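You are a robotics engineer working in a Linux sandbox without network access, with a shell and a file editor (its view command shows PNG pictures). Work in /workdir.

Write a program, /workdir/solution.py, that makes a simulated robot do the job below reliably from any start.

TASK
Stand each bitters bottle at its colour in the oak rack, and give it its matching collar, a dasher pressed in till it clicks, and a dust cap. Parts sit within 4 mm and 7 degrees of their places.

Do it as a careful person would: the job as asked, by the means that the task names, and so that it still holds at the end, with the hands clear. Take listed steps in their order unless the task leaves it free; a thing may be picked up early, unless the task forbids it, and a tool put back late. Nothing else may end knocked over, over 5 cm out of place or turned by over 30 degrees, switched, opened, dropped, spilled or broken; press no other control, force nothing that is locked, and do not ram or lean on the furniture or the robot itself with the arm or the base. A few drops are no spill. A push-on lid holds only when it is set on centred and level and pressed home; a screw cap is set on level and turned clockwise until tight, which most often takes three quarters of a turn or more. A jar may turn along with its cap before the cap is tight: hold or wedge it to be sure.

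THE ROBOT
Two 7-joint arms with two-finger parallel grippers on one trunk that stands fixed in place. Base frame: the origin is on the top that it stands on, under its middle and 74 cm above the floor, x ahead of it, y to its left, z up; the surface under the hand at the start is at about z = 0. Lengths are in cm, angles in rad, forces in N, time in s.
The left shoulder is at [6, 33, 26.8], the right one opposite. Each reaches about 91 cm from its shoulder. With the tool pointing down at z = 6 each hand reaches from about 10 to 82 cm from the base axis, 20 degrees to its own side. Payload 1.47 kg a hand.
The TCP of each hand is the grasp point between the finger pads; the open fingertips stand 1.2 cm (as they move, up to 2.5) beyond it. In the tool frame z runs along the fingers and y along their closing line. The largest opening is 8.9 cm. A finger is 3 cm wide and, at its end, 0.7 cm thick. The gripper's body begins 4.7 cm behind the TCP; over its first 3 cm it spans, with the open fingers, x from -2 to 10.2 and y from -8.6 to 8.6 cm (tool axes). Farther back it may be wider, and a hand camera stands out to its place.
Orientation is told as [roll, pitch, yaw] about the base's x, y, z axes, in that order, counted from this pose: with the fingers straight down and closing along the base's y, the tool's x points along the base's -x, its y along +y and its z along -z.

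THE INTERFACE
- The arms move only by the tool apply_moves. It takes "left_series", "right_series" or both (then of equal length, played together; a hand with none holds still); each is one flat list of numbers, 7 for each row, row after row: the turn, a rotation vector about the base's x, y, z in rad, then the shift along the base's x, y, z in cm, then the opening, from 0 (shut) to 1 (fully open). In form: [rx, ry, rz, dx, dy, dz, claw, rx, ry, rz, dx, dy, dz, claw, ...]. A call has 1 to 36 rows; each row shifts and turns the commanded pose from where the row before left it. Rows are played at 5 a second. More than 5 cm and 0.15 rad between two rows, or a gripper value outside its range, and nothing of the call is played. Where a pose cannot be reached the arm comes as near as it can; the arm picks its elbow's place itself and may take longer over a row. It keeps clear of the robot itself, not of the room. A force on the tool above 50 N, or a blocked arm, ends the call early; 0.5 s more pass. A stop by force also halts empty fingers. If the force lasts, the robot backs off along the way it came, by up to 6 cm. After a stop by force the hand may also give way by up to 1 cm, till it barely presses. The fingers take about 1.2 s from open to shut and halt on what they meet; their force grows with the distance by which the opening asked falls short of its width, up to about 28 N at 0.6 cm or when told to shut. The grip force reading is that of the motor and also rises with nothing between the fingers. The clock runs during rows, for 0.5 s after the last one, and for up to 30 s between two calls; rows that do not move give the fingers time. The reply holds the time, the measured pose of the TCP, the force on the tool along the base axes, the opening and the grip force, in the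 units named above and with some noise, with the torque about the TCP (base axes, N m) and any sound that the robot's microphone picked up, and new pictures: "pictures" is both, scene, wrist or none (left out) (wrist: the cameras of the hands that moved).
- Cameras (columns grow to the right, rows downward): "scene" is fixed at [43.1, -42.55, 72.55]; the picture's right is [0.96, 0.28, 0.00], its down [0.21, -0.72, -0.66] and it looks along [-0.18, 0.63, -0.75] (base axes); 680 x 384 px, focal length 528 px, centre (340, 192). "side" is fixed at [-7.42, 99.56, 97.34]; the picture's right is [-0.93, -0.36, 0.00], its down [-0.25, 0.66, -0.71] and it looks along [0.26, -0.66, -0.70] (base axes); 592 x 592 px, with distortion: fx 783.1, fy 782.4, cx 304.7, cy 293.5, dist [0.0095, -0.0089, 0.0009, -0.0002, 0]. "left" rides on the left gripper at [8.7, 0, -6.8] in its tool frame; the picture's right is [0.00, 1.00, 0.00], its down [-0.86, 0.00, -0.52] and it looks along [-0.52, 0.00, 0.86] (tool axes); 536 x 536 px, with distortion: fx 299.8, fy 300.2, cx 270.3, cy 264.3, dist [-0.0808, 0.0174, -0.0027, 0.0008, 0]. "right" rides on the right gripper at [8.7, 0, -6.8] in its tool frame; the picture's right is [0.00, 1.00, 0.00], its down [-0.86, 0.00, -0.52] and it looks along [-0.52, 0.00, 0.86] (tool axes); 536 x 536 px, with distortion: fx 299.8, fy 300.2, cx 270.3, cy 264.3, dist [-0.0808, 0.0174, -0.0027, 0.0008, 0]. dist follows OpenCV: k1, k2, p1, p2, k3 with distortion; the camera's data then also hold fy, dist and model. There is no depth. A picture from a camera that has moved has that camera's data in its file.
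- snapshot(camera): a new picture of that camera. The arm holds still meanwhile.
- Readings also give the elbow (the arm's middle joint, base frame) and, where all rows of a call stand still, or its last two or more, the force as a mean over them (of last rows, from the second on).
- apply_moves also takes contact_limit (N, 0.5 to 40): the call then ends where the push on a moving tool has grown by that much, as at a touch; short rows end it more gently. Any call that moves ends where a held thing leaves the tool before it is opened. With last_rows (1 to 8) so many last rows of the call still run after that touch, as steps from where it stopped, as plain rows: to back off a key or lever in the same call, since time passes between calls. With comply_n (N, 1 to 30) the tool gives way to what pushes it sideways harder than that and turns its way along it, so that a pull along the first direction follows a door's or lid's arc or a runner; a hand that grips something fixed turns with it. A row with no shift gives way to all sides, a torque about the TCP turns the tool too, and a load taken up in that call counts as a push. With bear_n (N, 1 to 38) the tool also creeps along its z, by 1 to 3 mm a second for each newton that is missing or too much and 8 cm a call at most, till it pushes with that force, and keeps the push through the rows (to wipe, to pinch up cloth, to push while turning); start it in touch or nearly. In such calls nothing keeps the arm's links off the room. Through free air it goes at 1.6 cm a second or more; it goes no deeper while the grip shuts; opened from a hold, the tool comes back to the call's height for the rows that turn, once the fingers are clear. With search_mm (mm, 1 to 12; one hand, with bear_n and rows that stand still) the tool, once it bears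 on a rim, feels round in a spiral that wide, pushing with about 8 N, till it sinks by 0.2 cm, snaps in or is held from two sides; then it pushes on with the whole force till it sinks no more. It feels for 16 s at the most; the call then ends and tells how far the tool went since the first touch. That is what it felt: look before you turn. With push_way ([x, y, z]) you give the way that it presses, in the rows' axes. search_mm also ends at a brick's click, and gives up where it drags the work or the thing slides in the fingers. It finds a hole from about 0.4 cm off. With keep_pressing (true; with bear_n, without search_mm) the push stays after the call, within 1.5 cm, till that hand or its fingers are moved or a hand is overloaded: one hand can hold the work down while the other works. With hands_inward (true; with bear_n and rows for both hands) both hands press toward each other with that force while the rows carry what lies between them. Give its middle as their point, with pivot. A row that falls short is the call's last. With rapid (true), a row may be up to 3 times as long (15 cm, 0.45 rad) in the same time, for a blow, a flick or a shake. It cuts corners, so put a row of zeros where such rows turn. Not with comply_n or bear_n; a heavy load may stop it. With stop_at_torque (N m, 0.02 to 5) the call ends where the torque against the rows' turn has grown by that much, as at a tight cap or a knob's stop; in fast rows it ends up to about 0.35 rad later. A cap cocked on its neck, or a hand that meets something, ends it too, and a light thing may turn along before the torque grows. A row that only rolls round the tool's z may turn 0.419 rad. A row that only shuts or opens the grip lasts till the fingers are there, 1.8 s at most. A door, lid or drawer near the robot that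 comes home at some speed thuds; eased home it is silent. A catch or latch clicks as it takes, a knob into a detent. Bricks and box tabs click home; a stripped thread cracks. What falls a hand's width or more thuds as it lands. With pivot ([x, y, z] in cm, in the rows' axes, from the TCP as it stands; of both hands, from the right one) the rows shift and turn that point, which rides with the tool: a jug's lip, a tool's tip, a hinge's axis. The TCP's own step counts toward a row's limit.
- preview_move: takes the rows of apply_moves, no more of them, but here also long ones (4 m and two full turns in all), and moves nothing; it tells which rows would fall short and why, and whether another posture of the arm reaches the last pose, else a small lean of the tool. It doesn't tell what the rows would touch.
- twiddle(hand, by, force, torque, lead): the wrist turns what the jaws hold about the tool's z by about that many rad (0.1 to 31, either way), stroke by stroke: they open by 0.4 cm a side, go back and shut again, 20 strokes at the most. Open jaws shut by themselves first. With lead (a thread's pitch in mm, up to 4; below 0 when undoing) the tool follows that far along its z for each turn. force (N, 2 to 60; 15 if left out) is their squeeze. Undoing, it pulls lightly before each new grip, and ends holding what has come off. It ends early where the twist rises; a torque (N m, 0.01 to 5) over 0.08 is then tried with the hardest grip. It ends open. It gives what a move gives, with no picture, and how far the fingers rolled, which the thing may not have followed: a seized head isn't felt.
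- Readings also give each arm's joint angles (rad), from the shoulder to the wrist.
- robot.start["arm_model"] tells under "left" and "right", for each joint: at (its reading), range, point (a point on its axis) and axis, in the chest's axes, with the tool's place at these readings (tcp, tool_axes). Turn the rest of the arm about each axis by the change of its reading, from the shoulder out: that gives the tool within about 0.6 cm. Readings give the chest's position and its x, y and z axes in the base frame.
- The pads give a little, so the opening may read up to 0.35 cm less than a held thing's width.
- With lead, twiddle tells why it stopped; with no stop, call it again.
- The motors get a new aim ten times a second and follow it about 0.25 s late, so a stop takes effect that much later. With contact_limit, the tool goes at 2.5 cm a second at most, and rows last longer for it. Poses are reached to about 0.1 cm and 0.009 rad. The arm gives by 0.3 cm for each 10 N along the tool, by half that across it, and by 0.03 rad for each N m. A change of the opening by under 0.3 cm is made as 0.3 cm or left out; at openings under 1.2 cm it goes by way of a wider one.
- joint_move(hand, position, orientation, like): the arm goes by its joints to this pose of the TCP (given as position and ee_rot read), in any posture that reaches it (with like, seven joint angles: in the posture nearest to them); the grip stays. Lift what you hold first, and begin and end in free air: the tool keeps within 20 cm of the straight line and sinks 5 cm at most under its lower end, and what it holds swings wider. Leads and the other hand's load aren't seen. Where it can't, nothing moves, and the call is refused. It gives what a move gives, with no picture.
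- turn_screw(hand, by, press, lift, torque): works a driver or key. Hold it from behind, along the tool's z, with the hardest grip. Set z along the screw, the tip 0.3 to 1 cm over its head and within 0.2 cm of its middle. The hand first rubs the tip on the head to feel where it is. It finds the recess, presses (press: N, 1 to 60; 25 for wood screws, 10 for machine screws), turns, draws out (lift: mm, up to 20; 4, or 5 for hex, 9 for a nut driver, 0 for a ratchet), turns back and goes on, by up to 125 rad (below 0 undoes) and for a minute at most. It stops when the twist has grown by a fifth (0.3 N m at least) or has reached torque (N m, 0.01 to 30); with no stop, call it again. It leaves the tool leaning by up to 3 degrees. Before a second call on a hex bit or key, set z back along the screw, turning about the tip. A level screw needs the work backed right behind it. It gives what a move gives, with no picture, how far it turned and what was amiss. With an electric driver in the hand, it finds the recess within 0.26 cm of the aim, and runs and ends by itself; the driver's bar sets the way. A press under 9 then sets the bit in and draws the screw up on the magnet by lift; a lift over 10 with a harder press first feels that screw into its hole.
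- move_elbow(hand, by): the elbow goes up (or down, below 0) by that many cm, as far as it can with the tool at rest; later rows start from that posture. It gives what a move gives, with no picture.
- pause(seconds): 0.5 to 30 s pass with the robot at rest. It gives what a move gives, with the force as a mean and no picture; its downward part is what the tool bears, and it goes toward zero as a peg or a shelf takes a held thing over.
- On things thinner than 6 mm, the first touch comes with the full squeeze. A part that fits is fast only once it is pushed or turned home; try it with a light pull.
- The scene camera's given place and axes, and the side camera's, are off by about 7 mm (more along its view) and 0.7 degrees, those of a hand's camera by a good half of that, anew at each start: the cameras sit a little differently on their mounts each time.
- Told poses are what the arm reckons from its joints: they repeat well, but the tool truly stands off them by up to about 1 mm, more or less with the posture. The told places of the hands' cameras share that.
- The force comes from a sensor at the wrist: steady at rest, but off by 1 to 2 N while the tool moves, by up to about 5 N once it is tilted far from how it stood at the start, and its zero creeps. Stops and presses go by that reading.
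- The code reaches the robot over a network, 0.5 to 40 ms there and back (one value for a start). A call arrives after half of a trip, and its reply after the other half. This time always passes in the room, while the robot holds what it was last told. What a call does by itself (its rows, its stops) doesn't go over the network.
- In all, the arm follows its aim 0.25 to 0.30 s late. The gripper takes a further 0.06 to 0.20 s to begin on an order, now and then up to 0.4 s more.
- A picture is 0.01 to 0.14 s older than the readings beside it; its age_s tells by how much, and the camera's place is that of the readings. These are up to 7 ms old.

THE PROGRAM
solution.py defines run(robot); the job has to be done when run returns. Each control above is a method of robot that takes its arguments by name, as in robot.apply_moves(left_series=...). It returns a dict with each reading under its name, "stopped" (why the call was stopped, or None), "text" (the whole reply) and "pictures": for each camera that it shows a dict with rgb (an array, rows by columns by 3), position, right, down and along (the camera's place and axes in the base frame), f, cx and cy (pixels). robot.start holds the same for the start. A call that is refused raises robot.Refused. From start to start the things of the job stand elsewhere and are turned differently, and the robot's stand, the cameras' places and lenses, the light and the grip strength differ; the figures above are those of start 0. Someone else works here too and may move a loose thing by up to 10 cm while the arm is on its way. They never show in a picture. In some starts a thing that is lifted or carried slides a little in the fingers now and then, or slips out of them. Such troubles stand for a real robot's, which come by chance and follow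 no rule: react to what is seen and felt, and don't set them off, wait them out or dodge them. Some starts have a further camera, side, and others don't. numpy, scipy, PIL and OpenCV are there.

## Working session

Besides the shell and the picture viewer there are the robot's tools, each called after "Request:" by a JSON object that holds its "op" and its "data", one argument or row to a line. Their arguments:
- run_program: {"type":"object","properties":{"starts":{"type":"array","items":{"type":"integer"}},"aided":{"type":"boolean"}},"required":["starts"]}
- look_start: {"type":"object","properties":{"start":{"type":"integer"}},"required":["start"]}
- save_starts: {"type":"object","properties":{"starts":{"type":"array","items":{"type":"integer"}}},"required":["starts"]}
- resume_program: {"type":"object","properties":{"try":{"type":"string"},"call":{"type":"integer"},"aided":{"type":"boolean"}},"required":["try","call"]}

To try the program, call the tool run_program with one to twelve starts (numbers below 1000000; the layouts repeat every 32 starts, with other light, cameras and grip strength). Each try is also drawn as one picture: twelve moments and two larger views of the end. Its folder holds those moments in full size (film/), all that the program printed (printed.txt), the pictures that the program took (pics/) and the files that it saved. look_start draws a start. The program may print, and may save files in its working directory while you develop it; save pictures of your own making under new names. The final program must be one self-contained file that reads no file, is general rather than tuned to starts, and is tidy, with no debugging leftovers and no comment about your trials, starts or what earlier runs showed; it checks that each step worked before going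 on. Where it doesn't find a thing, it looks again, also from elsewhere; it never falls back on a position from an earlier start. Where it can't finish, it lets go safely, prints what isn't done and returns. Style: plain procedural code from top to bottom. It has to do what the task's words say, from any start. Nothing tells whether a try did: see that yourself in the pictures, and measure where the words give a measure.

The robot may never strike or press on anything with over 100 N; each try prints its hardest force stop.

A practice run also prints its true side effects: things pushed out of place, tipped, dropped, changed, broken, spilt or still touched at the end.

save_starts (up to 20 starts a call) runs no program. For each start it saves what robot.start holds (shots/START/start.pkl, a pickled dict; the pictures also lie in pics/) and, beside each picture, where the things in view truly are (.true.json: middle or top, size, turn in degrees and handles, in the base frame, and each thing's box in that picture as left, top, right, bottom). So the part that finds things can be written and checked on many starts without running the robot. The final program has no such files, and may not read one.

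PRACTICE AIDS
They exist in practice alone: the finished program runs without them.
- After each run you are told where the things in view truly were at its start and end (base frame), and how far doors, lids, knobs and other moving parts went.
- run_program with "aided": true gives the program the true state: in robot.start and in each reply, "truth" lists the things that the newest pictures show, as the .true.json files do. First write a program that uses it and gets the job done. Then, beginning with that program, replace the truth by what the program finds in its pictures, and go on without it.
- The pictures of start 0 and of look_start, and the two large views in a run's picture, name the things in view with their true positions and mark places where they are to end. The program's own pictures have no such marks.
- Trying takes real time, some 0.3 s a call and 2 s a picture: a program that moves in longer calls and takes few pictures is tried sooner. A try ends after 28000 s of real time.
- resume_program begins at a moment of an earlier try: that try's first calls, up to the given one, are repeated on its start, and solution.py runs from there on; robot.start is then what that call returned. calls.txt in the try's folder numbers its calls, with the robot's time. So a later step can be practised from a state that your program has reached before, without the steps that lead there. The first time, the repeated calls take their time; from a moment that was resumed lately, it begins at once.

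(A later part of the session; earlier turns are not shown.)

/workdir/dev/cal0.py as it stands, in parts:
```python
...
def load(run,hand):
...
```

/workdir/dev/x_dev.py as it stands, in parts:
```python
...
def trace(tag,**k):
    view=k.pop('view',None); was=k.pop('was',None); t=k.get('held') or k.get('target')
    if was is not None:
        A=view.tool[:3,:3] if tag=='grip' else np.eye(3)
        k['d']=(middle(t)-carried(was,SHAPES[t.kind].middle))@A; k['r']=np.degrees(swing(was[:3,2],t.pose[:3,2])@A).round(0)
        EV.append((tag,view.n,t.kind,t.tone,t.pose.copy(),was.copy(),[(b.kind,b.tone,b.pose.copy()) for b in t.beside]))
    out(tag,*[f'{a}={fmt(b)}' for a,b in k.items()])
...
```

```bash
cd /workdir; ls runs/011_start3; cat > dev/an.py <<'EOF'
#!/usr/bin/env python3
import sys,pickle,re,glob,numpy as np
np.set_printoptions(precision=2,suppress=True,linewidth=200)
for pat in sys.argv[1:]:
  for run in sorted(glob.glob('/workdir/runs/'+pat)):
    print('=====',run.split('/')[-1])
    L=open(run+'/trace.txt').read().split('\n'); last=''; prev=0; N=[]
    for l in L:
        b=l.split('] ',1)[-1]; tag=b.split(' ')[0]; show=True
        if tag=='try': last=l; show='attempt=0' not in l
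        elif tag=='plan': show='None' in l or 'False' in l
        elif tag=='pick': show='True' not in l
        elif tag=='probe':
            show=False; n=int(re.search(r'number=(\d+)',l)[1]); h=float(re.search(r'height=(\S+)',l)[1])
            if n: N.append(round(h,2))
            if (h<0.5 and (n or abs(h)>0.25)) or n==15: show=True; l+=f' {N}'; N=[]
        elif tag in('grip','seat','sits'):
            d=np.array(eval(re.search(r' d=(\S+)',l)[1])); r=np.array(eval(re.search(r' r=(\S+)',l)[1])); s=float(re.search(r's(-?\d\.\d\d) d=',l)[1])
            show=abs(d).max()>0.19 or abs(r).max()>3 or s<0.33
        elif tag=='press': show='True' not in l; N2=re.search(r'force=(\S+)',l)[1]; prev=eval(N2)[2]
        elif 'heard: snap' in l or 'preview' in l: show=False
        if show: print(l[:200])
    try: D=pickle.load(open(run+'/log.pkl','rb'))
    except Exception: continue
    S=D['state']; print('click N',prev,'elbow zmin',S[:,11].min(),'j3max',abs(S[:,14]).max(),'Fmax',np.linalg.norm(S[:,5:8],axis=1).max().round(1),'views',len(D['raw']))
    old=None
    for i,v in enumerate(D['raw']):
        if not v['truth']: continue
        T=v['truth']
        if old is not None:
            for t in T:
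                c=np.array(t['centre']); m=[o for o in old if o['name']==t['name']]
                if m and len(m)==sum(x['name']==t['name'] for x in T):
                    o=min(m,key=lambda o:np.linalg.norm(c-o['centre'])); d=np.linalg.norm(c-o['centre'])
                    if d>0.25 and c[2]<5.6: print('   truth: view',i,'t',v['t'],t['name'],o['centre'],'->',t['centre'],'tilt',t['tilt'])
        old=T
EOF
python3 dev/an.py '011_start[023]'
```

```text
calls.txt
film
film.png
log.pkl
pics
printed.txt
solution.py
trace.txt
===== 011_start0
[40|22] survey views0-10 67s wanted {('cup', 'copper'): 1} odd: collar/orange@[32.14,39.52,1.45]a[-0.1,0.76,0.65]s0.74 dasher/cork@[27.74,4.12,1.27]a[-1.0,0.01,-0.02]s0.47
[370|197] examine views34-37 12s collar/orange@[32.17,39.49,1.45]a[0.03,0.75,0.67]s0.75
[405|214] probe kind=collar number=0 height=0.31 []
[660|378] examine views55-58 15s dasher/cork@[27.68,4.1,1.3]a[-1.0,0.04,-0.01]s0.60
[721|416] pick views61-62 4s False cap/black@[18.47,24.63,1.1]as0.57 w3.08
[745|428] look_for views62-66 15s wanted {} odd: 
[745|428] try kind=cap colour=purple attempt=1 part=cap/black@[16.68,11.48,1.1]as0.82
[920|534] end 738 {'red': 4, 'orange': 4, 'yellow': 4, 'green': 4, 'purple': 4}

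click N 18.0 elbow zmin 39.3 j3max 1.677 Fmax 31.4 views 81
===== 011_start2
[40|22] survey views0-10 70s wanted {('cup', 'copper'): 1} odd: cap/black@[17.23,25.72,1.1]a[-0.0,-0.0,-1.0]s0.77 cap/black@[17.63,14.84,0.83]a[-0.98,0.17,-0.01]s0.73 dasher/cork@[25.57,0.65,1.25]a[0.
[386|213] pick views37-38 3s False collar/red@[36.44,17.91,2.45]as0.02 w4.24
[410|225] look_for views38-42 14s wanted {('cup', 'copper'): 1} odd: cap/black@[17.34,25.72,1.1]a[-0.0,-0.0,-1.0]s0.68 cap/black@[17.57,14.86,0.8]a[-0.99,0.12,-0.03]s0.76 dasher/cork@[25.6,0.65,1.27]a
[410|225] try kind=collar colour=red attempt=1 part=collar/red@[32.83,12.56,2.45]as0.68
[653|388] examine views57-60 13s dasher/cork@[25.6,0.61,1.29]a[0.4,0.92,-0.01]s0.49
[679|401] seat target=bottle/red@[46.18,26.72,6.4]as0.28 d=[-0.02,-0.01,-0.0] r=[0.0,-0.0,0.0]
[737|427] survey views62-72 33s wanted {('cup', 'copper'): 1} odd: cap/black@[17.25,25.76,1.09]a[-0.0,-0.0,-1.0]s0.70 cap/black@[17.62,14.85,0.81]a[-0.99,0.13,-0.02]s0.73 dasher/cork@[29.86,0.03,1.25]
[737|427] try kind=dasher colour=red attempt=1 part=dasher/cork@[29.86,0.03,1.25]a[0.01,1.0,0.0]s0.40
[768|437] examine views72-75 16s dasher/cork@[29.87,0.01,1.27]a[0.02,1.0,-0.0]s0.46
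[933|532] plan hold=None
[984|559] look_for views88-92 13s wanted {} odd: cap/black@[17.61,14.83,0.81]a[-0.98,0.17,-0.08]s0.78 cap/black@[28.77,-0.09,0.82]a[-0.7,0.71,0.04]s0.73
[984|559] bring_nearer views87-92 34s True
[984|559] try kind=cap colour=orange attempt=1 part=cap/black@[17.61,14.83,0.81]a[-0.98,0.17,-0.08]s0.78
[1006|569] examine views92-95 11s cap/black@[17.71,14.81,0.82]a[0.99,-0.12,0.03]s0.81
[1007|570] way votes=1.80
[1062|611] examine views98-101 14s cap/black@[28.73,-0.13,0.82]a[-0.7,0.71,0.0]s0.79
[1064|612] way votes=2.84
[1088|635] grip held=cap/black@[46.19,26.72,19.16]as0.27 d=[-0.0,0.0,0.07] r=[0.0,2.0,-0.0]
[1103|642] end 892 {'red': 4, 'orange': 4, 'yellow': 4, 'green': 4, 'purple': 4}

click N 20.0 elbow zmin 34.91 j3max 2.538 Fmax 30.2 views 104
   truth: view 37 t 386.1 red collar [36.3, 18.3, 2.5] -> [32.8, 12.6, 2.5] tilt 0
   truth: view 88 t 964.3 black dust cap [17.7, 14.8, 0.8] -> [28.7, -0.1, 0.8] tilt 90
===== 011_start3
[40|22] survey views0-10 67s wanted {} odd: dasher/cork@[33.83,39.0,1.51]a[-0.84,0.11,0.54]s0.37
[147|70] probe kind=bottle number=2 height=0.00 [2.0, 0.0]
[636|376] examine views52-55 15s dasher/cork@[33.78,39.01,1.53]a[-0.83,0.07,0.56]s0.40
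[662|390] seat target=bottle/red@[47.17,27.11,6.4]as0.29 d=[0.04,-0.1,0.0] r=[-0.0,-0.0,0.0]
[720|416] survey views57-67 32s wanted {} odd: dasher/cork@[29.88,-4.37,1.31]a[-0.71,0.7,0.01]s0.48
[720|416] try kind=dasher colour=red attempt=1 part=dasher/cork@[29.88,-4.37,1.31]a[-0.71,0.7,0.01]s0.48
[753|426] examine views67-70 19s dasher/cork@[29.9,-4.35,1.36]a[-0.72,0.69,-0.02]s0.52
[781|441] seat target=bottle/red@[47.17,27.11,6.4]as0.13 d=[-0.01,-0.02,0.0] r=[0.0,0.0,0.0]
[837|466] survey views72-82 29s wanted {} odd: dasher/cork@[29.87,-4.09,1.37]a[-0.7,0.71,-0.0]s0.45
[837|466] try kind=dasher colour=red attempt=2 part=dasher/cork@[29.87,-4.09,1.37]a[-0.7,0.71,-0.0]s0.45
[869|476] examine views82-85 16s dasher/cork@[29.95,-4.03,1.34]a[-0.72,0.7,-0.03]s0.51
[897|491] seat target=bottle/red@[47.18,27.04,6.4]as0.03 d=[0.09,0.01,0.0] r=[0.0,0.0,0.0]
[955|517] survey views87-97 31s wanted {} odd: dasher/cork@[29.77,-4.11,1.31]a[-0.71,0.71,-0.01]s0.43
[955|517] try kind=dasher colour=red attempt=3 part=dasher/cork@[29.77,-4.11,1.31]a[-0.71,0.71,-0.01]s0.43
[987|527] examine views97-100 16s dasher/cork@[29.97,-4.06,1.36]a[-0.71,0.7,-0.02]s0.51
[1017|543] seat target=bottle/red@[47.16,26.95,6.4]as0.21 d=[0.11,-0.06,0.0] r=[0.0,0.0,0.0]
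[1074|569] survey views102-112 31s wanted {} odd: dasher/cork@[29.9,-4.2,1.38]a[-0.7,0.71,-0.02]s0.44
[1074|569] try kind=dasher colour=red attempt=4 part=dasher/cork@[29.9,-4.2,1.38]a[-0.7,0.71,-0.02]s0.44
[1107|579] examine views112-115 15s dasher/cork@[30.17,-4.16,1.34]a[-0.72,0.7,-0.02]s0.49
[1148|604] probe kind=dasher number=1 height=0.10 [0.1]
[1199|636] seat target=dasher/cork@[45.45,0.83,12.34]as0.09 d=[0.04,0.05,0.0] r=[0.0,0.0,0.0]
[1254|662] survey views120-130 30s wanted {} odd: 
[1254|662] try kind=cap colour=purple attempt=1 part=cap/black@[14.84,14.94,1.1]as0.80
[1419|762] seat target=dasher/cork@[47.16,26.94,12.34]as0.30 d=[-0.07,0.08,0.0] r=[0.0,0.0,0.0]
[1437|770] end 1105 {'red': 4, 'orange': 4, 'yellow': 4, 'green': 4, 'purple': 4}

click N 27.1 elbow zmin 26.91 j3max 2.798 Fmax 27.5 views 145
   truth: view 120 t 1221.2 black dust cap [45.4, 0.9, 19.1] -> [30.0, -3.9, 1.1] tilt 0
```

```bash
cd /workdir; ls; ls dev dev/src runs; wc dev/src/*; cat dev/src/00_head.py dev/src/10_geom.py dev/src/20_motion.py
```

```text
dev
pics
runs
shots
solution.py
start0
dev:
a.png
an.py
b.png
build.py
cal0.py
crop.py
ed.py
fing.py
lib.py
m.py
m2.py
m3.py
m4.py
m5.py
meas.py
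mont.py
scenes0.png
scenes1.png
scenes2.png
scenes3.png
src
summ.py
survey_main.py
t1.py
t2.py
t3.py
t4.py
t5.py
x_dev.py
x_phys.py
x_survey.py

dev/src:
00_head.py
10_geom.py
20_motion.py
30_camera.py
35_shapes.py
40_match.py
45_find.py
50_plan.py
60_look.py
70_job.py

runs:
003_start2
004_start9
005_start2
006_start28
006_start3
007_start35
007_start40
008_start0
009_start1
010_start1
011_start0
011_start2
011_start3
011_start8
   96   998  5740 dev/src/00_head.py
   66   198  1668 dev/src/10_geom.py
  103   557  4219 dev/src/20_motion.py
  133   855  6888 dev/src/30_camera.py
  100   603  4672 dev/src/35_shapes.py
  160  1131  8161 dev/src/40_match.py
   97   647  5203 dev/src/45_find.py
  178  1410 10160 dev/src/50_plan.py
  108   568  4788 dev/src/60_look.py
  227  1153  9779 dev/src/70_job.py
 1268  8120 61278 total
"""Builds the bitters set: bottles into the rack, then collars, dashers and dust caps.

Lengths are in cm, angles in rad, forces in N. A pose is a 4 x 4 matrix in the base frame. All parts
are round, so a part is told by the place of its origin and by its axis, which points up once it is fitted.
"""
from functools import lru_cache
from types import SimpleNamespace as Record

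import cv2
import numpy as np
from numpy.linalg import inv, norm
from scipy.optimize import least_squares, linear_sum_assignment
from scipy.spatial.transform import Rotation

UP = np.array([0.0, 0.0, 1.0])

# The robot.
BASES = {'left': np.array([6.0, 33.0, 0.0]), 'right': np.array([6.0, -33.0, 0.0])}
DOWNWARD = np.diag([-1.0, 1.0, -1.0])
OPENING = 8.89
CAMERA_PLACE = np.array([8.7, 0.0, -6.8])
CAMERA_AXES = np.array([[0, 1, 0], [-0.8561, 0, -0.5169], [-0.5169, 0, 0.8561]]).T

# Places for a hand as x, y, z, pitch and yaw: out of the way, and for looking over the table.
PARKED = {'left': (20, 62, 32, 0, -0.5), 'right': (32, -40, 34, 0, -1.0)}
SURVEY = {
    'left': [(34, 46, 24, 0.5, -0.5), (32, 44, 24, 0, -1.6), (37, 34, 20, 0, -3.0), (37, 14, 22, 0, -3.3),
             (30, 8, 24, 0, -4.6), (32, -4, 26, 0.3, -4.0), (22, 2, 28, 0.5, -2.2), (40, 6, 26, 0.5, -1.3),
             (38, 24, 24, 0.5, -1.0), (27, 30, 20, 0.2, -1.2)],
    'right': [(34, -4, 26, 0.5, 0), (28, 10, 26, 0, -1.2), (38, 22, 24, 0, -2.8), (30, 6, 24, 0.4, -4.4)]}

# Colours: hue and its tolerance in degrees, then the ranges of saturation and of brightness (white is 1).
COLOURS = ('red', 'orange', 'yellow', 'green', 'purple')
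TONES = {'red': (2, 10, 0.45, 2, 0.45, 9), 'orange': (26, 7, 0.54, 2, 0.5, 9), 'yellow': (52, 11, 0.42, 2, 0.45, 9),
         'green': (120, 28, 0.25, 2, 0.25, 9), 'purple': (270, 22, 0.25, 2, 0.25, 9),
         'black': (0, 999, -1, 0.24, -1, 0.45), 'cork': (31, 11, 0.22, 0.62, 0.45, 9),
         'copper': (15, 11, 0.3, 2, 0.55, 9), 'oak': (28, 8, 0.3, 0.56, 0.62, 9), 'pale': (0, 999, -1, 0.15, 0.8, 9)}

# Round things by the corners of their section (radius, height). The letters tell what a picture shows there:
# r a rim at the corner, w an outline of the wall up to the next corner, p the thing's colour on that wall.
SECTIONS = {
    'bottle': [(0, 0, ''), (2, 0, 'w'), (2, 2.65, 'rwp'), (2, 6.15, 'rw'), (2, 6.9, ''), (1.7, 7.45, ''),
               (0.98, 7.95, 'w'), (0.98, 10.4, 'r'), (0.7, 10.4, 'r'), (0.6, 8, ''), (0, 8, '')],
    'collar': [(1.12, 0, 'rp'), (1.45, 0, 'rwp'), (1.45, 1.3, 'rp'), (1.12, 1.3, 'r')],
    'dasher': [(0, -1.18, 'p'), (0.48, -1.18, 'rwp'), (0.56, -0.6, 'wp'), (0.56, 0, ''), (1.3, 0, 'rw'),
               (1.3, 0.95, 'r'), (0.29, 0.95, 'w'), (0.29, 2.4, ''), (0.15, 2.65, 'r'), (0, 2.65, '')],
    'cap': [(0.45, 0, 'p'), (0.85, 0, 'rwp'), (0.85, 2.05, 'r'), (0.68, 2.2, 'rp'), (0, 2.2, ''), (0, 1.9, ''),
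            (0.45, 1.9, '')],
    'cup': [(0, 0, ''), (2.5, 0, 'rwp'), (2.88, 9.35, 'r'), (0, 9.35, '')]}
# The rises of the axis at which they can come to rest.
RESTS = {'bottle': (np.pi / 2, 0), 'collar': (np.pi / 2, 0, 0.7), 'dasher': (0, 0.6, -0.6),
         'cap': (np.pi / 2, 0), 'cup': (np.pi / 2,)}

# The rack and the board that the dashers stand in, with the middles of their holes and labels.
BLOCKS = {'rack': np.array([34, 8.5, 3.4]), 'board': np.array([30, 15.5, 1.8])}
RACK_HOLES = np.array([[6.6 * k, 0.87, 3.4] for k in range(-2, 3)])
RACK_LABELS = np.array([[6.6 * k, -2.9, 3.4] for k in range(-2, 3)])
BOARD_HOLES = np.array([[6.0 * k, 0, 1.8] for k in range(-2, 3)])

# How much a pose may give when it is fitted to pictures: along x, y, z and about them.
STANDING = (1, 1, 0.01, 1e-4, 1e-4, 1e-4)
LYING = (1, 1, 0.1, 0.1, 0.1, 0.3)
FLAT = (1, 1, 0.01, 1e-4, 1e-4, 0.1)

# How a kind is looked for: by what (None is its colour), at which heights, how broad a patch, how far round
# the patch, and the least agreement with the pictures that counts. From SURE on there is no doubt.
SEARCHES = {'bottle': (None, (2.5, 4.4), 1.0, 1.8, 0.4), 'collar': (None, (1.0, 2.8, 4.4), 0.7, 1.2, 0.4),
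            'dasher': ('busy', (1.3, 3.1), 0.6, 1.0, 0.3), 'cap': (None, (1.0, 2.8, 4.4), 0.35, 1.0, 0.6),
            'cup': (None, (6.0,), 1.6, 2.0, 0.4)}
SURE = 0.62

# What is to be found, by kind and colour.
PART_TONES = {'dasher': 'cork', 'cap': 'black'}
STOCK = {**{('bottle', colour): 1 for colour in COLOURS}, ('cup', 'copper'): 3,
         **{('collar', colour): 1 for colour in COLOURS}, ('cap', 'black'): 5, ('dasher', 'cork'): 5}

# Handling. Where the pads may go: the width there, and from where to where along the axis.
GRIPS = {'bottle': [(2.04, 8.2, 10.4), (4.0, 3.0, 6.6)], 'collar': [(2.9, 0, 1.3)], 'dasher': [(2.6, 0, 0.95)],
         'cap': [(1.7, 0.7, 2.1)]}
SEATS = {'bottle': 1.2, 'collar': 9.25, 'dasher': 11.6, 'cap': 12.55}  # heights of the fitted parts' origins
ENTRIES = {'bottle': 2.2, 'collar': 2.35, 'dasher': 1.18, 'cap': 1.7}  # how far above that they begin to go in
SLACK = {'bottle': 0.0, 'collar': 0.4, 'dasher': 0.15, 'cap': 0.25}  # how far above it they may be let go
LAY_DOWN = {'bottle': (np.pi / 2,), 'collar': (np.pi / 2, 0), 'dasher': (0,), 'cap': (np.pi / 2, 0, -0.6)}
PROBES = [np.zeros(3)] + [radius * np.array([np.cos(angle), np.sin(angle), 0]) for radius, angles in (
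    (0.14, np.array([0, 2, 4, 1, 3, 5]) * np.pi / 3), (0.28, np.arange(9) * 8 * np.pi / 9)) for angle in angles]
HOVER = 4.0
COLUMNS = [(6, 33, 5.5), (6, -33, 5.5), (-1, 0, 6.5)]  # the arms' bases and the mast between them: x, y, radius

SIGHT = np.geomspace(0.1, 8, 16)  # steps along a line of sight
FAR = 3.0  # gaps are reckoned up to this
CELL = 0.25  # of the maps of the table
MAP_X, MAP_Y = np.arange(0, 58, CELL), np.arange(-28, 68, CELL)

job = Record()


# ---------------------------------------------------------------- geometry


def turn(v):
    """Rotation matrix of a rotation vector."""
    return Rotation.from_rotvec(v).as_matrix()


def yawed(angle):
    return turn([0, 0, angle])


def turn_between(new, old):
    """Rotation vector that takes the axes old to the axes new."""
    return Rotation.from_matrix(new @ old.T).as_rotvec()


def unit(v):
    v = np.asarray(v, float)
    return v / (norm(v, axis=-1, keepdims=True) + 1e-12)


def swing(a, b):
    """The shortest rotation vector that takes direction a to direction b."""
    across = np.cross(a, b)
    if norm(across) < 1e-6 and np.dot(a, b) < 0:
        return np.pi * unit(np.cross(a, [0.6, 0.8, 0.01]))
    return unit(across) * np.arctan2(norm(across), np.dot(a, b))


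def axes_along(axis):
    return turn(swing(UP, axis))


def heading(angle, rise=0.0):
    return np.array([np.cos(angle) * np.cos(rise), np.sin(angle) * np.cos(rise), np.sin(rise)])


def grid(*steps):
    return np.stack(np.meshgrid(*steps, indexing='ij'), -1).reshape(-1, len(steps))


def apart(a, b):
    """Level distance between two points."""
    return float(np.hypot(a[0] - b[0], a[1] - b[1]))


def pose_of(place, axes):
    pose = np.eye(4)
    pose[:3, :3], pose[:3, 3] = axes, place
    return pose


def shifted(pose, by):
    return pose_of(pose[:3, 3] + by, pose[:3, :3])


def carried(pose, points):
    """Points given in the axes of a pose, in the frame that the pose stands in."""
    return np.asarray(points) @ pose[:3, :3].T + pose[:3, 3]


def station(x, y, z, pitch, yaw):
    return pose_of([x, y, z], yawed(yaw) @ turn([0, pitch, 0]) @ DOWNWARD)


# ---------------------------------------------------------------- moving the hands


def told_pose(hand):
    axes = Rotation.from_euler('xyz', job.reply[hand + '_ee_rot']).as_matrix() @ DOWNWARD
    return pose_of(job.reply[hand + '_position'], axes)


def width(hand):
    return job.reply[hand + '_grip_width']


def round_base(hand, pose):
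    """A pose as the arm has it: bearing, radius, height, two angles of lean, and the spin of the wrist."""
    x, y, z = pose[:3, 3] - BASES[hand]
    bearing = np.arctan2(y, x)
    axes = yawed(-bearing) @ pose[:3, :3] @ DOWNWARD
    lean = swing(UP, axes[:, 2])
    level = turn(-lean) @ axes
    return np.array([bearing, np.hypot(x, y), z, lean[0], lean[1], np.arctan2(-level[1, 0], level[0, 0]) % (2 * np.pi)])


def line(start, end):
    """The straight way between two poses, as a function of 0 to 1."""
    spin, shift = turn_between(end[:3, :3], start[:3, :3]), end[:3, 3] - start[:3, 3]
    return lambda t: pose_of(start[:3, 3] + t * shift, turn(t * spin) @ start[:3, :3])


def arc(hand, start, end):
    """The way between two poses round the arm's base, on which the wrist keeps off the end of its range."""
    first, last = round_base(hand, start), round_base(hand, end)
    if not 0.6 < first[5] < 2 * np.pi - 0.6 and np.allclose(start[:3, :3], job.aim[hand][:3, :3], atol=0.02):
        wrist = job.reply[hand + '_joint angles'][6] * (1 if hand == 'left' else -1)
        first[5] += 2 * np.pi * np.round((np.pi - wrist - first[5]) / (2 * np.pi))

    def pose_at(t):
        bearing, radius, z, lean_x, lean_y, spin = first + t * (last - first)
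        axes = yawed(bearing) @ turn([lean_x, lean_y, 0]) @ yawed(-spin) @ DOWNWARD
        return pose_of(BASES[hand] + radius * heading(bearing) + z * UP, axes)
    return pose_at


def rows_through(start, poses):
    return np.array([[*turn_between(b[:3, :3], a[:3, :3]), *(b[:3, 3] - a[:3, 3])] for a, b in zip([start] + poses, poses)])


def length(way):
    """How many rows a way takes at full speed."""
    rows = rows_through(way(0), [way(t) for t in np.arange(1, 9) / 8])
    return 8 * max(norm(rows[:, :3], axis=1).max() / 0.135, norm(rows[:, 3:], axis=1).max() / 4.4)


def paced(way, speed):
    """The poses of a way, one for each row, with a gentle start and stop."""
    count = int(length(way) / speed) + 3
    steps = np.minimum(1, np.minimum(np.arange(1, count + 1), np.arange(count, 0, -1)) / 2.5)
    return [way(t) for t in np.cumsum(steps) / steps.sum()]


def series(hand, poses):
    rows = rows_through(job.aim[hand], poses)
    return {hand + '_series': np.c_[rows, np.full(len(rows), job.claw[hand])].ravel().tolist()}


def play(hand, poses, **options):
    """Sends a hand through poses. Tells whether it came to the last one."""
    for first in range(0, len(poses), 36):
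        batch = poses[first:first + 36]
        job.reply = job.robot.apply_moves(**series(hand, batch), **options)
        job.aim[hand] = batch[-1]
        job.clicked |= any(line.startswith('heard') and ('snap' in line or 'click' in line)
                           for line in job.reply['text'].splitlines())
        if job.reply['stopped'] or norm(told_pose(hand)[:3, 3] - batch[-1][:3, 3]) > 0.6:
            job.aim[hand] = told_pose(hand)
            return False
    return True


def follow(hand, ways, speed=1.0, **options):
    poses = [pose for way in ways if length(way) > 1e-3 for pose in paced(way, speed)]
    return play(hand, poses + [ways[-1](1)], **options)


def glide(hand, pose, speed=0.5, **options):
    return follow(hand, [line(job.aim[hand], pose)], speed, **options)


def set_jaws(hand, opening):
    job.claw[hand] = float(np.clip(opening / OPENING, 0, 1))
    play(hand, [job.aim[hand]] * 2)


def in_reach(hand, ways):
    """Asks the robot whether the hand can follow these ways from where it is."""
    shares = [max(1, round(min(length(way) / 2.5, 34 / len(ways)))) for way in ways]
    poses = [way(step / count) for way, count in zip(ways, shares) for step in range(1, count + 1)]
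    try:
        reply = job.robot.preview_move(**series(hand, poses[:36]))
    except job.robot.Refused:
        return False
    return hand + ' hand would fall short' not in reply
```

```bash
cd /workdir; cat dev/src/30_camera.py dev/src/35_shapes.py dev/src/40_match.py
```

```text
# ---------------------------------------------------------------- the hand cameras


def gripper_boxes(opening):
    """The gripper as boxes in the tool's axes, each by two corners; the pads come first."""
    half, tip = opening / 2, fingertip(opening)
    boxes = []
    for low, high in [((-1.5, half, tip - 3.9), (1.5, half + 0.75, tip)),
                      ((-0.8, half + 0.4, tip - 3.9), (0.8, half + 1.35, tip - 1.3)),
                      ((-1.6, half + 0.4, tip - 5.4), (1.6, half + 2.0, tip - 3.9)),
                      ((-0.8, half, tip - 7.0), (0.8, half + 3.7, tip - 5.2)),
                      ((-0.8, 0, tip - 9.0), (0.8, min(half + 5.1, 8.6), tip - 6.4))]:
        boxes += [(low, high), ((low[0], -high[1], low[2]), (high[0], -low[1], high[2]))]
    return np.array(boxes + [((-2.2, -5.3, -8.0), (2.2, 5.3, -4.7)), ((-3.8, -5.3, -16.0), (3.8, 5.3, -8.0)),
                             ((-4.3, -4.3, -26.0), (4.3, 4.3, -16.0)), ((-5.8, -1.8, -12.0), (-3.8, 1.8, -7.7)),
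                             ((6.9, -1.7, -9.8), (10.7, 1.7, -5.8)), ((3.8, -1.0, -12.2), (7.5, 1.0, -8.5))])


def fingertip(opening):
    """How far the fingertips stand beyond the TCP."""
    return np.sqrt(5.5 ** 2 - (opening / 2 - 0.9) ** 2) - 2.99


def mounted(view, error):
    """The true pose of a view's camera, given the six errors of its mount."""
    return view.tool @ pose_of(CAMERA_PLACE + error[:3], CAMERA_AXES @ turn(error[3:]))


def pixels(view, points):
    """Where points lie in a picture; those behind the camera come to lie far outside."""
    local = (points - view.camera[:3, 3]) @ view.camera[:3, :3]
    depth = np.maximum(local[..., 2], 1e-3)
    x, y = local[..., 0] / depth, local[..., 1] / depth
    k1, k2, p1, p2, k3 = view.dist
    square = np.minimum(x * x + y * y, 2.0)
    stretch = 1 + square * (k1 + square * (k2 + square * k3)) + 2 * p1 * y.clip(-1, 1) + 2 * p2 * x.clip(-1, 1)
    flat = np.stack([x * stretch + p2 * square, y * stretch + p1 * square], -1)
    return (flat * view.focal + view.centre).clip(-3000, 3000)


def sample(image, at):
    """An image's values at pixels; zero outside it."""
    flat = at.reshape(-1, 2).astype(np.float32)
    padded = np.resize(flat, (len(flat) // 1024 + 1, 1024, 2))
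    values = cv2.remap(image, padded, None, cv2.INTER_LINEAR)
    return values.reshape(-1, *image.shape[2:])[:len(flat)].reshape(at.shape[:-1] + image.shape[2:])


def paint_out(view, points):
    """Marks what lies behind a convex body as hidden."""
    hull = cv2.convexHull(pixels(view, points).reshape(-1, 2).astype(np.int32))
    cv2.fillConvexPoly(view.clear, hull, 0)
    cv2.polylines(view.clear, [hull], True, 0, 5)


def view_of(hand, picture, place, opening):
    """A picture made ready: its colours freed of cast and exposure, and the gripper marked as hiding."""
    rgb = picture['rgb'].astype(np.float32)
    upper = rgb[:440:4, ::4].reshape(-1, 3)
    low = upper.min(1)
    pale = upper[(low > np.percentile(low, 70)) & (low > 0.65 * upper.max(1))]
    if len(pale) > 100:
        job.white[hand] = np.median(pale, axis=0)
    axes = Rotation.from_matrix(np.array([picture['right'], picture['down'], picture['along']]).T).as_matrix()
    view = Record(hand=hand, rgb=rgb / job.white[hand], tool=pose_of(place, axes @ CAMERA_AXES.T), maps={},
                  focal=np.array([picture['f'], picture.get('fy', picture['f'])]),
                  centre=np.array([picture['cx'], picture['cy']]) - 0.5,
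                  dist=np.array(picture.get('dist', np.zeros(5))), clear=np.ones(rgb.shape[:2], np.float32))
    view.camera = mounted(view, job.mount[hand])
    for low, high in gripper_boxes(opening)[:10]:
        paint_out(view, carried(view.tool, grid(*zip(low, high))))
    view.clear[int(0.92 * len(rgb)):] = 0
    view.clear[:3] = view.clear[:, :3] = view.clear[:, -3:] = 0
    return view


def photograph(hand):
    play(hand, [job.aim[hand]], pictures='wrist')
    return view_of(hand, job.reply['pictures'][hand], job.reply[hand + '_position'], width(hand))


def matched_rays(views):
    """Pairs of sight lines that show the same spot: two view numbers and two directions in the cameras' axes."""
    sift, found, pairs = cv2.SIFT_create(1500, contrastThreshold=0.012), [], []
    for view in views:
        grey = (200 * view.rgb.mean(2)).clip(0, 255).astype(np.uint8)
        spots, marks = sift.detectAndCompute(grey, view.clear.astype(np.uint8))
        flat = (np.array([spot.pt for spot in spots]) - 0.25 - view.centre) / view.focal
        flat = cv2.undistortPoints(flat[:, None], np.eye(3), view.dist)[:, 0]
        found.append((unit(np.c_[flat, np.ones(len(flat))]), np.sqrt(marks / (marks.sum(1, keepdims=True) + 1))))
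    for i, (rays, marks) in enumerate(found):
        for j, (other_rays, other_marks) in enumerate(found[:i]):
            likeness = marks @ other_marks.T
            best = np.argmax(likeness, axis=1)
            second, first = (1 - np.partition(likeness, -2, axis=1)[:, -2:]).T
            pairs += [(i, j, *rays[k], *other_rays[best[k]]) for k in np.flatnonzero(first < 0.56 * second)]
    return np.array(pairs)


def crossings(error, views, pairs):
    """For pairs of sight lines: by how many pixels they miss, where they cross, and how far off that is."""
    cameras = np.array([mounted(view, error) for view in views])
    one, other = cameras[pairs[:, 0].astype(int)], cameras[pairs[:, 1].astype(int)]
    a = np.einsum('nij,nj->ni', one[:, :3, :3], pairs[:, 2:5])
    b = np.einsum('nij,nj->ni', other[:, :3, :3], pairs[:, 5:8])
    between, across = other[:, :3, 3] - one[:, :3, 3], np.cross(a, b)
    square = (across ** 2).sum(1) + 1e-12
    ranges = np.stack([(np.cross(between, ray) * across).sum(1) / square for ray in (b, a)], 1)
    miss = (between * unit(across)).sum(1) / (norm(ranges, axis=1) + 1e-9) * views[0].focal[0]
    return miss, one[:, :3, 3] + a * ranges[:, :1], ranges


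def calibrate(hand, views):
    """Finds how the camera sits on its mount: sight lines must meet, and those to the table at its height."""
    pairs, error = matched_rays(views), np.zeros(6)
    miss, spots, ranges = crossings(error, views, pairs)
    pairs = pairs[(abs(miss) < 14) & (ranges.min(1) > 10) & (ranges.max(1) < 60) & (spots[:, 2] > -2.5)]

    def faults(error, on_table):
        miss, spots, _ = crossings(error, views, pairs)
        return np.r_[miss, 1.5 * spots[on_table, 2], error / [1, 1, 1, 0.02, 0.02, 0.02]]

    on_table = np.zeros(len(pairs), bool)
    for scale in (3, 0.6, 0.5):
        error = least_squares(faults, error, args=(on_table,), loss='cauchy', f_scale=scale).x
        miss, spots, _ = crossings(error, views, pairs)
        on_table = (abs(spots[:, 2]) < 0.5) & (abs(miss) < 1) & (scale < 1)
    job.mount[hand] = error
    for view in views:
        view.camera = mounted(view, error)
    return (abs(miss) < 1).sum() > 60


# ---------------------------------------------------------------- shapes


def circle(radius, middle, count):
    """Points round a level circle, with their directions."""
    angles = np.arange(count) * 2 * np.pi / count
    outward = np.c_[np.cos(angles), np.sin(angles), 0 * angles]
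    return np.c_[middle + radius * outward, np.cross(UP, outward)]


def stroke(start, end, count):
    """Points along a straight edge, with their directions."""
    step = np.subtract(end, start)
    return np.c_[start + np.outer((np.arange(count) + 0.5) / count, step), np.tile(unit(step), (count, 1))]


def rectangle(middle, size):
    corners = middle + np.array([[1, 1, 0], [-1, 1, 0], [-1, -1, 0], [1, -1, 0]]) * [size[0] / 2, size[1] / 2, 0]
    return np.vstack([stroke(a, b, int(1.5 * norm(b - a)) + 1) for a, b in zip(corners, np.roll(corners, 1, 0))])


def round_shape(section):
    corners = np.array([row[:2] for row in section], float)
    sides = list(zip(corners, np.roll(corners, -1, 0), [row[2] for row in section]))
    solid = np.zeros((800, 320), np.uint8)
    cv2.fillPoly(solid, [np.round((corners + [0, 5]) * 40).astype(np.int32)], 1)
    gap = (cv2.distanceTransform(1 - solid, cv2.DIST_L2, 5) - cv2.distanceTransform(solid, cv2.DIST_L2, 5)) / 40
    rims = [circle(a[0], a[1] * UP, int(8 + 14 * min(a[0], 2))) for a, _, marks in sides if 'r' in marks]
    paint = [circle(r, z * UP, 14)[:, :3] for a, b, marks in sides if 'p' in marks
             for r, z in (0.7 * a + 0.3 * b, 0.3 * a + 0.7 * b)]
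    centre = (corners[:, 1].min() + corners[:, 1].max()) / 2
    return Record(corners=corners, nearness=np.maximum(FAR - gap, 0), edges=np.vstack(rims), paint=np.vstack(paint),
                  walls=[(a, b) for a, b, marks in sides if 'w' in marks], middle=centre * UP,
                  radius=norm(corners - [0, centre], axis=1).max())


def block_shape(kind):
    size = BLOCKS[kind]
    edges = [rectangle(size[2] * UP, size)]
    if kind == 'rack':
        edges += [circle(2.22, hole, 30) for hole in RACK_HOLES] + [rectangle(at, (4.4, 1.8)) for at in RACK_LABELS]
    return Record(edges=np.vstack(edges), paint=np.zeros((0, 3)), walls=[], middle=size[2] / 2 * UP,
                  radius=norm(size) / 2)


SHAPES = {**{kind: round_shape(rows) for kind, rows in SECTIONS.items()}, **{kind: block_shape(kind) for kind in BLOCKS}}


def thing_at(kind, tone, pose, beside=()):
    """A thing of the room, with those beside it that may hide some of it."""
    return Record(kind=kind, tone=tone, pose=pose, beside=list(beside), score=0.0, views=[])


def middle(thing):
    return carried(thing.pose, SHAPES[thing.kind].middle)


def flipped(thing):
    """The same round thing, taken the other way up."""
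    over = pose_of(2 * SHAPES[thing.kind].middle, turn([np.pi, 0, 0]))
    return Record(**{**vars(thing), 'pose': thing.pose @ over})


def own_gap(kind, local):
    """How far points, given in a shape's axes, are from it; below zero inside."""
    if kind in BLOCKS:
        beyond = abs(local - SHAPES[kind].middle) - BLOCKS[kind] / 2
        return norm(np.maximum(beyond, 0), axis=-1) + np.minimum(beyond.max(-1), 0)
    at = np.stack([np.hypot(local[..., 0], local[..., 1]), local[..., 2] + 5], -1)
    return FAR - sample(SHAPES[kind].nearness, 40 * at)


def gap_to(thing, points):
    return own_gap(thing.kind, carried(inv(thing.pose), points))


def depth_of(kind, rise):
    """How far a round thing reaches below its origin when its axis rises by this angle."""
    return (SHAPES[kind].corners @ [np.cos(rise), -np.sin(rise)]).max()


def outline(thing, view):
    """What a view should show of a thing: edge points, their directions, and points that bear its colour."""
    shape, eye = SHAPES[thing.kind], carried(inv(thing.pose), view.camera[:3, 3])
    edges = [shape.edges]
    for (r0, z0), (r1, z1) in shape.walls:
        share = (r0 + (r1 - r0) / (z1 - z0) * (eye[2] - z0)) / (np.hypot(eye[0], eye[1]) + 1e-9)
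        for side in (-1, 1) if abs(share) < 0.95 else ():
            out = heading(np.arctan2(eye[1], eye[0]) + side * np.arccos(share))
            edges.append(stroke(r0 * out + z0 * UP, r1 * out + z1 * UP, int(3 + 2.5 * abs(z1 - z0))))

    def in_sight(points):
        rays = carried(thing.pose, points[:, None] + unit(eye - points)[:, None] * SIGHT[:, None])
        return np.min([gap_to(other, rays).min(1, initial=FAR) for other in [thing] + thing.beside], axis=0) > -0.06

    edges = np.vstack(edges)
    edges, paint = edges[in_sight(edges[:, :3])], shape.paint[in_sight(shape.paint)]
    return carried(thing.pose, edges[:, :3]), edges[:, 3:] @ thing.pose[:3, :3].T, carried(thing.pose, paint)


# ---------------------------------------------------------------- matching shapes to pictures


def toned(rgb, tone):
    """How much each pixel has of a colour, from 0 to 1."""
    hue, tolerance, dull, vivid, dark, bright = TONES[tone]
    h, s, v = cv2.split(cv2.cvtColor(rgb, cv2.COLOR_RGB2HSV))
    inside = [(tolerance - abs((h - hue + 180) % 360 - 180)) / 6, (s - dull) / 0.12, (vivid - s) / 0.12,
              (v - dark) / 0.15, (bright - v) / 0.15]
    return (np.min(inside, axis=0) + 0.5).clip(0, 1)


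def grain(rgb, faint):
    """The direction of edges as cosine and sine of twice their angle, fading out for edges below faint."""
    smooth = cv2.GaussianBlur(rgb, (0, 0), 0.7)
    dx, dy = cv2.Sobel(smooth, -1, 1, 0, scale=1 / 8), cv2.Sobel(smooth, -1, 0, 1, scale=1 / 8)
    xx, yy, xy = (dx * dx).mean(2), (dy * dy).mean(2), (dx * dy).mean(2)
    return np.dstack([yy - xx, -2 * xy]) / (xx + yy + faint ** 2)[..., None]


def layer(view, name):
    """A view's map of edges, of how busy it is, or of a colour; made once."""
    if name not in view.maps:
        if name == 'edges':
            view.maps[name] = grain(view.rgb, 0.025)
        elif name == 'busy':
            view.maps[name] = cv2.GaussianBlur(norm(grain(view.rgb, 0.05), axis=2), (0, 0), 3)
        else:
            view.maps[name] = toned(view.rgb, name)
    return view.maps[name]


def doubled(way):
    x, y = np.moveaxis(unit(way), -1, 0)
    return np.stack([x * x - y * y, 2 * x * y], -1)


def in_view(view, spot, known):
    around = spot + grid([-0.7, 0.7], [-0.7, 0.7], [0])
    ray = spot + np.outer(np.arange(1, 15, 0.7), unit(view.camera[:3, 3] - spot))
    return sample(view.clear, pixels(view, around)).mean() > 0.7 and all(gap_to(thing, ray).min() > 0 for thing in known)


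def showing(views, spot, count, known=()):
    """The nearest views that have a spot in sight, past the known things."""
    good = [view for view in views if in_view(view, spot, known)]
    return sorted(good, key=lambda view: norm(view.camera[:3, 3] - spot))[:count]


def agreement(thing, views, shifts=np.zeros((1, 2))):
    """How well the views show a thing, from 0 to 1, for each of some level shifts of it."""
    def moved(view, points):
        at = pixels(view, points)
        return at + np.einsum('mk,knd->mnd', shifts, pixels(view, points + np.eye(3)[:2, None]) - at)

    scores = []
    for view in views:
        points, ways, paint = outline(thing, view)
        at, spots = moved(view, points), moved(view, paint)
        along = doubled(pixels(view, points + 0.02 * ways) - pixels(view, points))
        seen, bare = sample(view.clear, at), sample(view.clear, spots)
        score = ((sample(layer(view, 'edges'), at) * along).sum(2) * seen).sum(1) / (seen.sum(1) + 3)
        if len(paint) > 3:
            halo = circle(SHAPES[thing.kind].radius + 0.6, 0, 12)[:, :3] @ view.camera[:3, :3].T + middle(thing)
            colour = (sample(layer(view, thing.tone), spots) * bare).sum(1) / (bare.sum(1) + 0.5)
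            colour *= 1 - sample(layer(view, thing.tone), moved(view, halo)).mean(1) ** 2
            weight = 0.25 if thing.kind == 'dasher' else 0.5
            score = (1 - weight) * score + weight * colour
        scores.append(score)
    best = np.sort(scores, axis=0)[len(scores) // 3:]
    return best.mean(0) if len(scores) else np.zeros(len(shifts))


def refine(thing, views, give, axes=np.eye(3), reaches=(0.3, 0.2, 0.12, 0.08, 0.08)):
    """Draws a thing's outline onto the edges in the views. It gives about so much along and about these axes."""
    start, centre, change = thing.pose, middle(thing), np.zeros(6)
    for reach in reaches:
        normal, pull = np.diag(1 / np.square(give)), -change / np.square(give)
        for view in views:
            points, ways, _ = outline(thing, view)
            at = pixels(view, points)
            across = unit(pixels(view, points + 0.02 * ways) - at) @ [[0, 1], [-1, 0]]
            span = max(1.5, reach * view.focal[0] / norm(view.camera[:3, 3] - centre))
            steps = np.arange(-int(4 * span) - 4, int(4 * span) + 5) / 4
            probes = at[:, None] + across[:, None] * steps[:, None]
            colours = sample(view.rgb, probes)
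            contrast, steps = norm(colours[:, 8:] - colours[:, :-8], axis=2), steps[4:-4]
            peak = np.argmax(contrast * np.exp(-0.4 * (steps / span) ** 2), axis=1)
            good = (peak > 0) & (peak < len(steps) - 1) & (sample(view.clear, probes).min(1) > 0.5)
            trust = good * np.minimum(contrast.max(1) / 0.25, 1) ** 2 / (1 + (2.5 * steps[peak] / span) ** 2)
            moves = [way + 0 * points for way in axes.T] + [np.cross(way, points - centre) for way in axes.T]
            slopes = np.array([((pixels(view, points + 0.01 * move) - at) * across).sum(1) * 100 for move in moves])
            normal += 0.3 * (slopes * trust) @ slopes.T
            pull += 0.3 * (slopes * trust) @ steps[peak]
        change += np.linalg.solve(normal, pull)
        spin = turn(axes @ change[3:])
        thing.pose = pose_of(centre + axes @ change[:3] + spin @ (start[:3, 3] - centre), spin @ start[:3, :3])
    thing.score = float(agreement(thing, views)[0])
    return thing


def slide(thing, views, reach, step=0.2):
    """Moves a thing level to where the views show it best."""
    steps = np.arange(-round(reach / step), round(reach / step) + 1) * step
    shifts = grid(steps, steps)
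    scores = agreement(thing, views, shifts)
    thing.pose, thing.score = shifted(thing.pose, [*shifts[np.argmax(scores)], 0]), float(scores.max())
    return thing


def upright(thing):
    return abs(thing.pose[2, 2]) > 0.98


def sharpen(thing, views):
    """Refines a thing at rest: one that stands can only shift, one that lies can also turn and rock."""
    return refine(thing, views, STANDING if upright(thing) else LYING)


def right_way(cap, views):
    """How surely a cap's open end is where its pose has it: above zero if so. The bore looks darker than its rim."""
    votes = 0
    for sign, end in ((1, cap.pose), (-1, flipped(cap).pose)):
        bore, rim = (carried(end, circle(radius, 0, 10)[:, :3]) for radius in (0.15, 0.62))
        for view in views:
            ray = view.camera[:3, 3] - end[:3, 3]
            facing = -unit(ray) @ end[:3, 2]
            sight = bore[:, None] + unit(ray) * SIGHT[:, None]
            if facing > 0.25 and sample(view.clear, pixels(view, rim)).min() > 0.9 and all(
                    gap_to(other, sight).min() > 0 for other in cap.beside):
                dark, light = (np.median(sample(view.rgb, pixels(view, points))) for points in (bore, rim))
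                votes += sign * np.clip((0.75 - dark / light) * 5, -1, 1) * min(1, facing * 30 / norm(ray))
    return votes


def supports(spot, margin):
    """The heights of what a thing near this spot may rest on."""
    gaps = {kind: gap_to(job.blocks[kind], np.array([spot[0], spot[1], 0.9])) for kind in job.blocks}
    return [BLOCKS[kind][2] for kind in gaps if gaps[kind] < margin] + [0.0] * bool(min(gaps.values()) > -0.85)


def settle(kind, tone, spot, views, reach, known):
    """The way of resting near a spot in which the views show a thing best."""
    views, trials = showing(views, spot, 6, known), []
    beside = [other for other in known if gap_to(other, spot) < 2]
    for rise in RESTS[kind]:
        count = 1 if abs(rise) > 1.5 else 8 if (kind, rise) in (('collar', 0), ('cap', 0)) else 16
        for floor in supports(spot, 0.6):
            for bearing in np.arange(count) * np.pi / 8:
                axes = axes_along(heading(bearing, rise))
                x, y, _ = spot - axes @ SHAPES[kind].middle
                trial = thing_at(kind, tone, pose_of([x, y, floor + depth_of(kind, rise)], axes), beside)
                trials.append(slide(trial, views, reach))
        if count == 1 and max(trial.score for trial in trials) > 0.75:
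            break
    best = sorted(trials, key=lambda trial: -trial.score)[:3]
    best = max((sharpen(trial, views) for trial in best), key=lambda trial: trial.score)
    return flipped(best) if kind == 'cap' and right_way(best, views) < 0 else best
```

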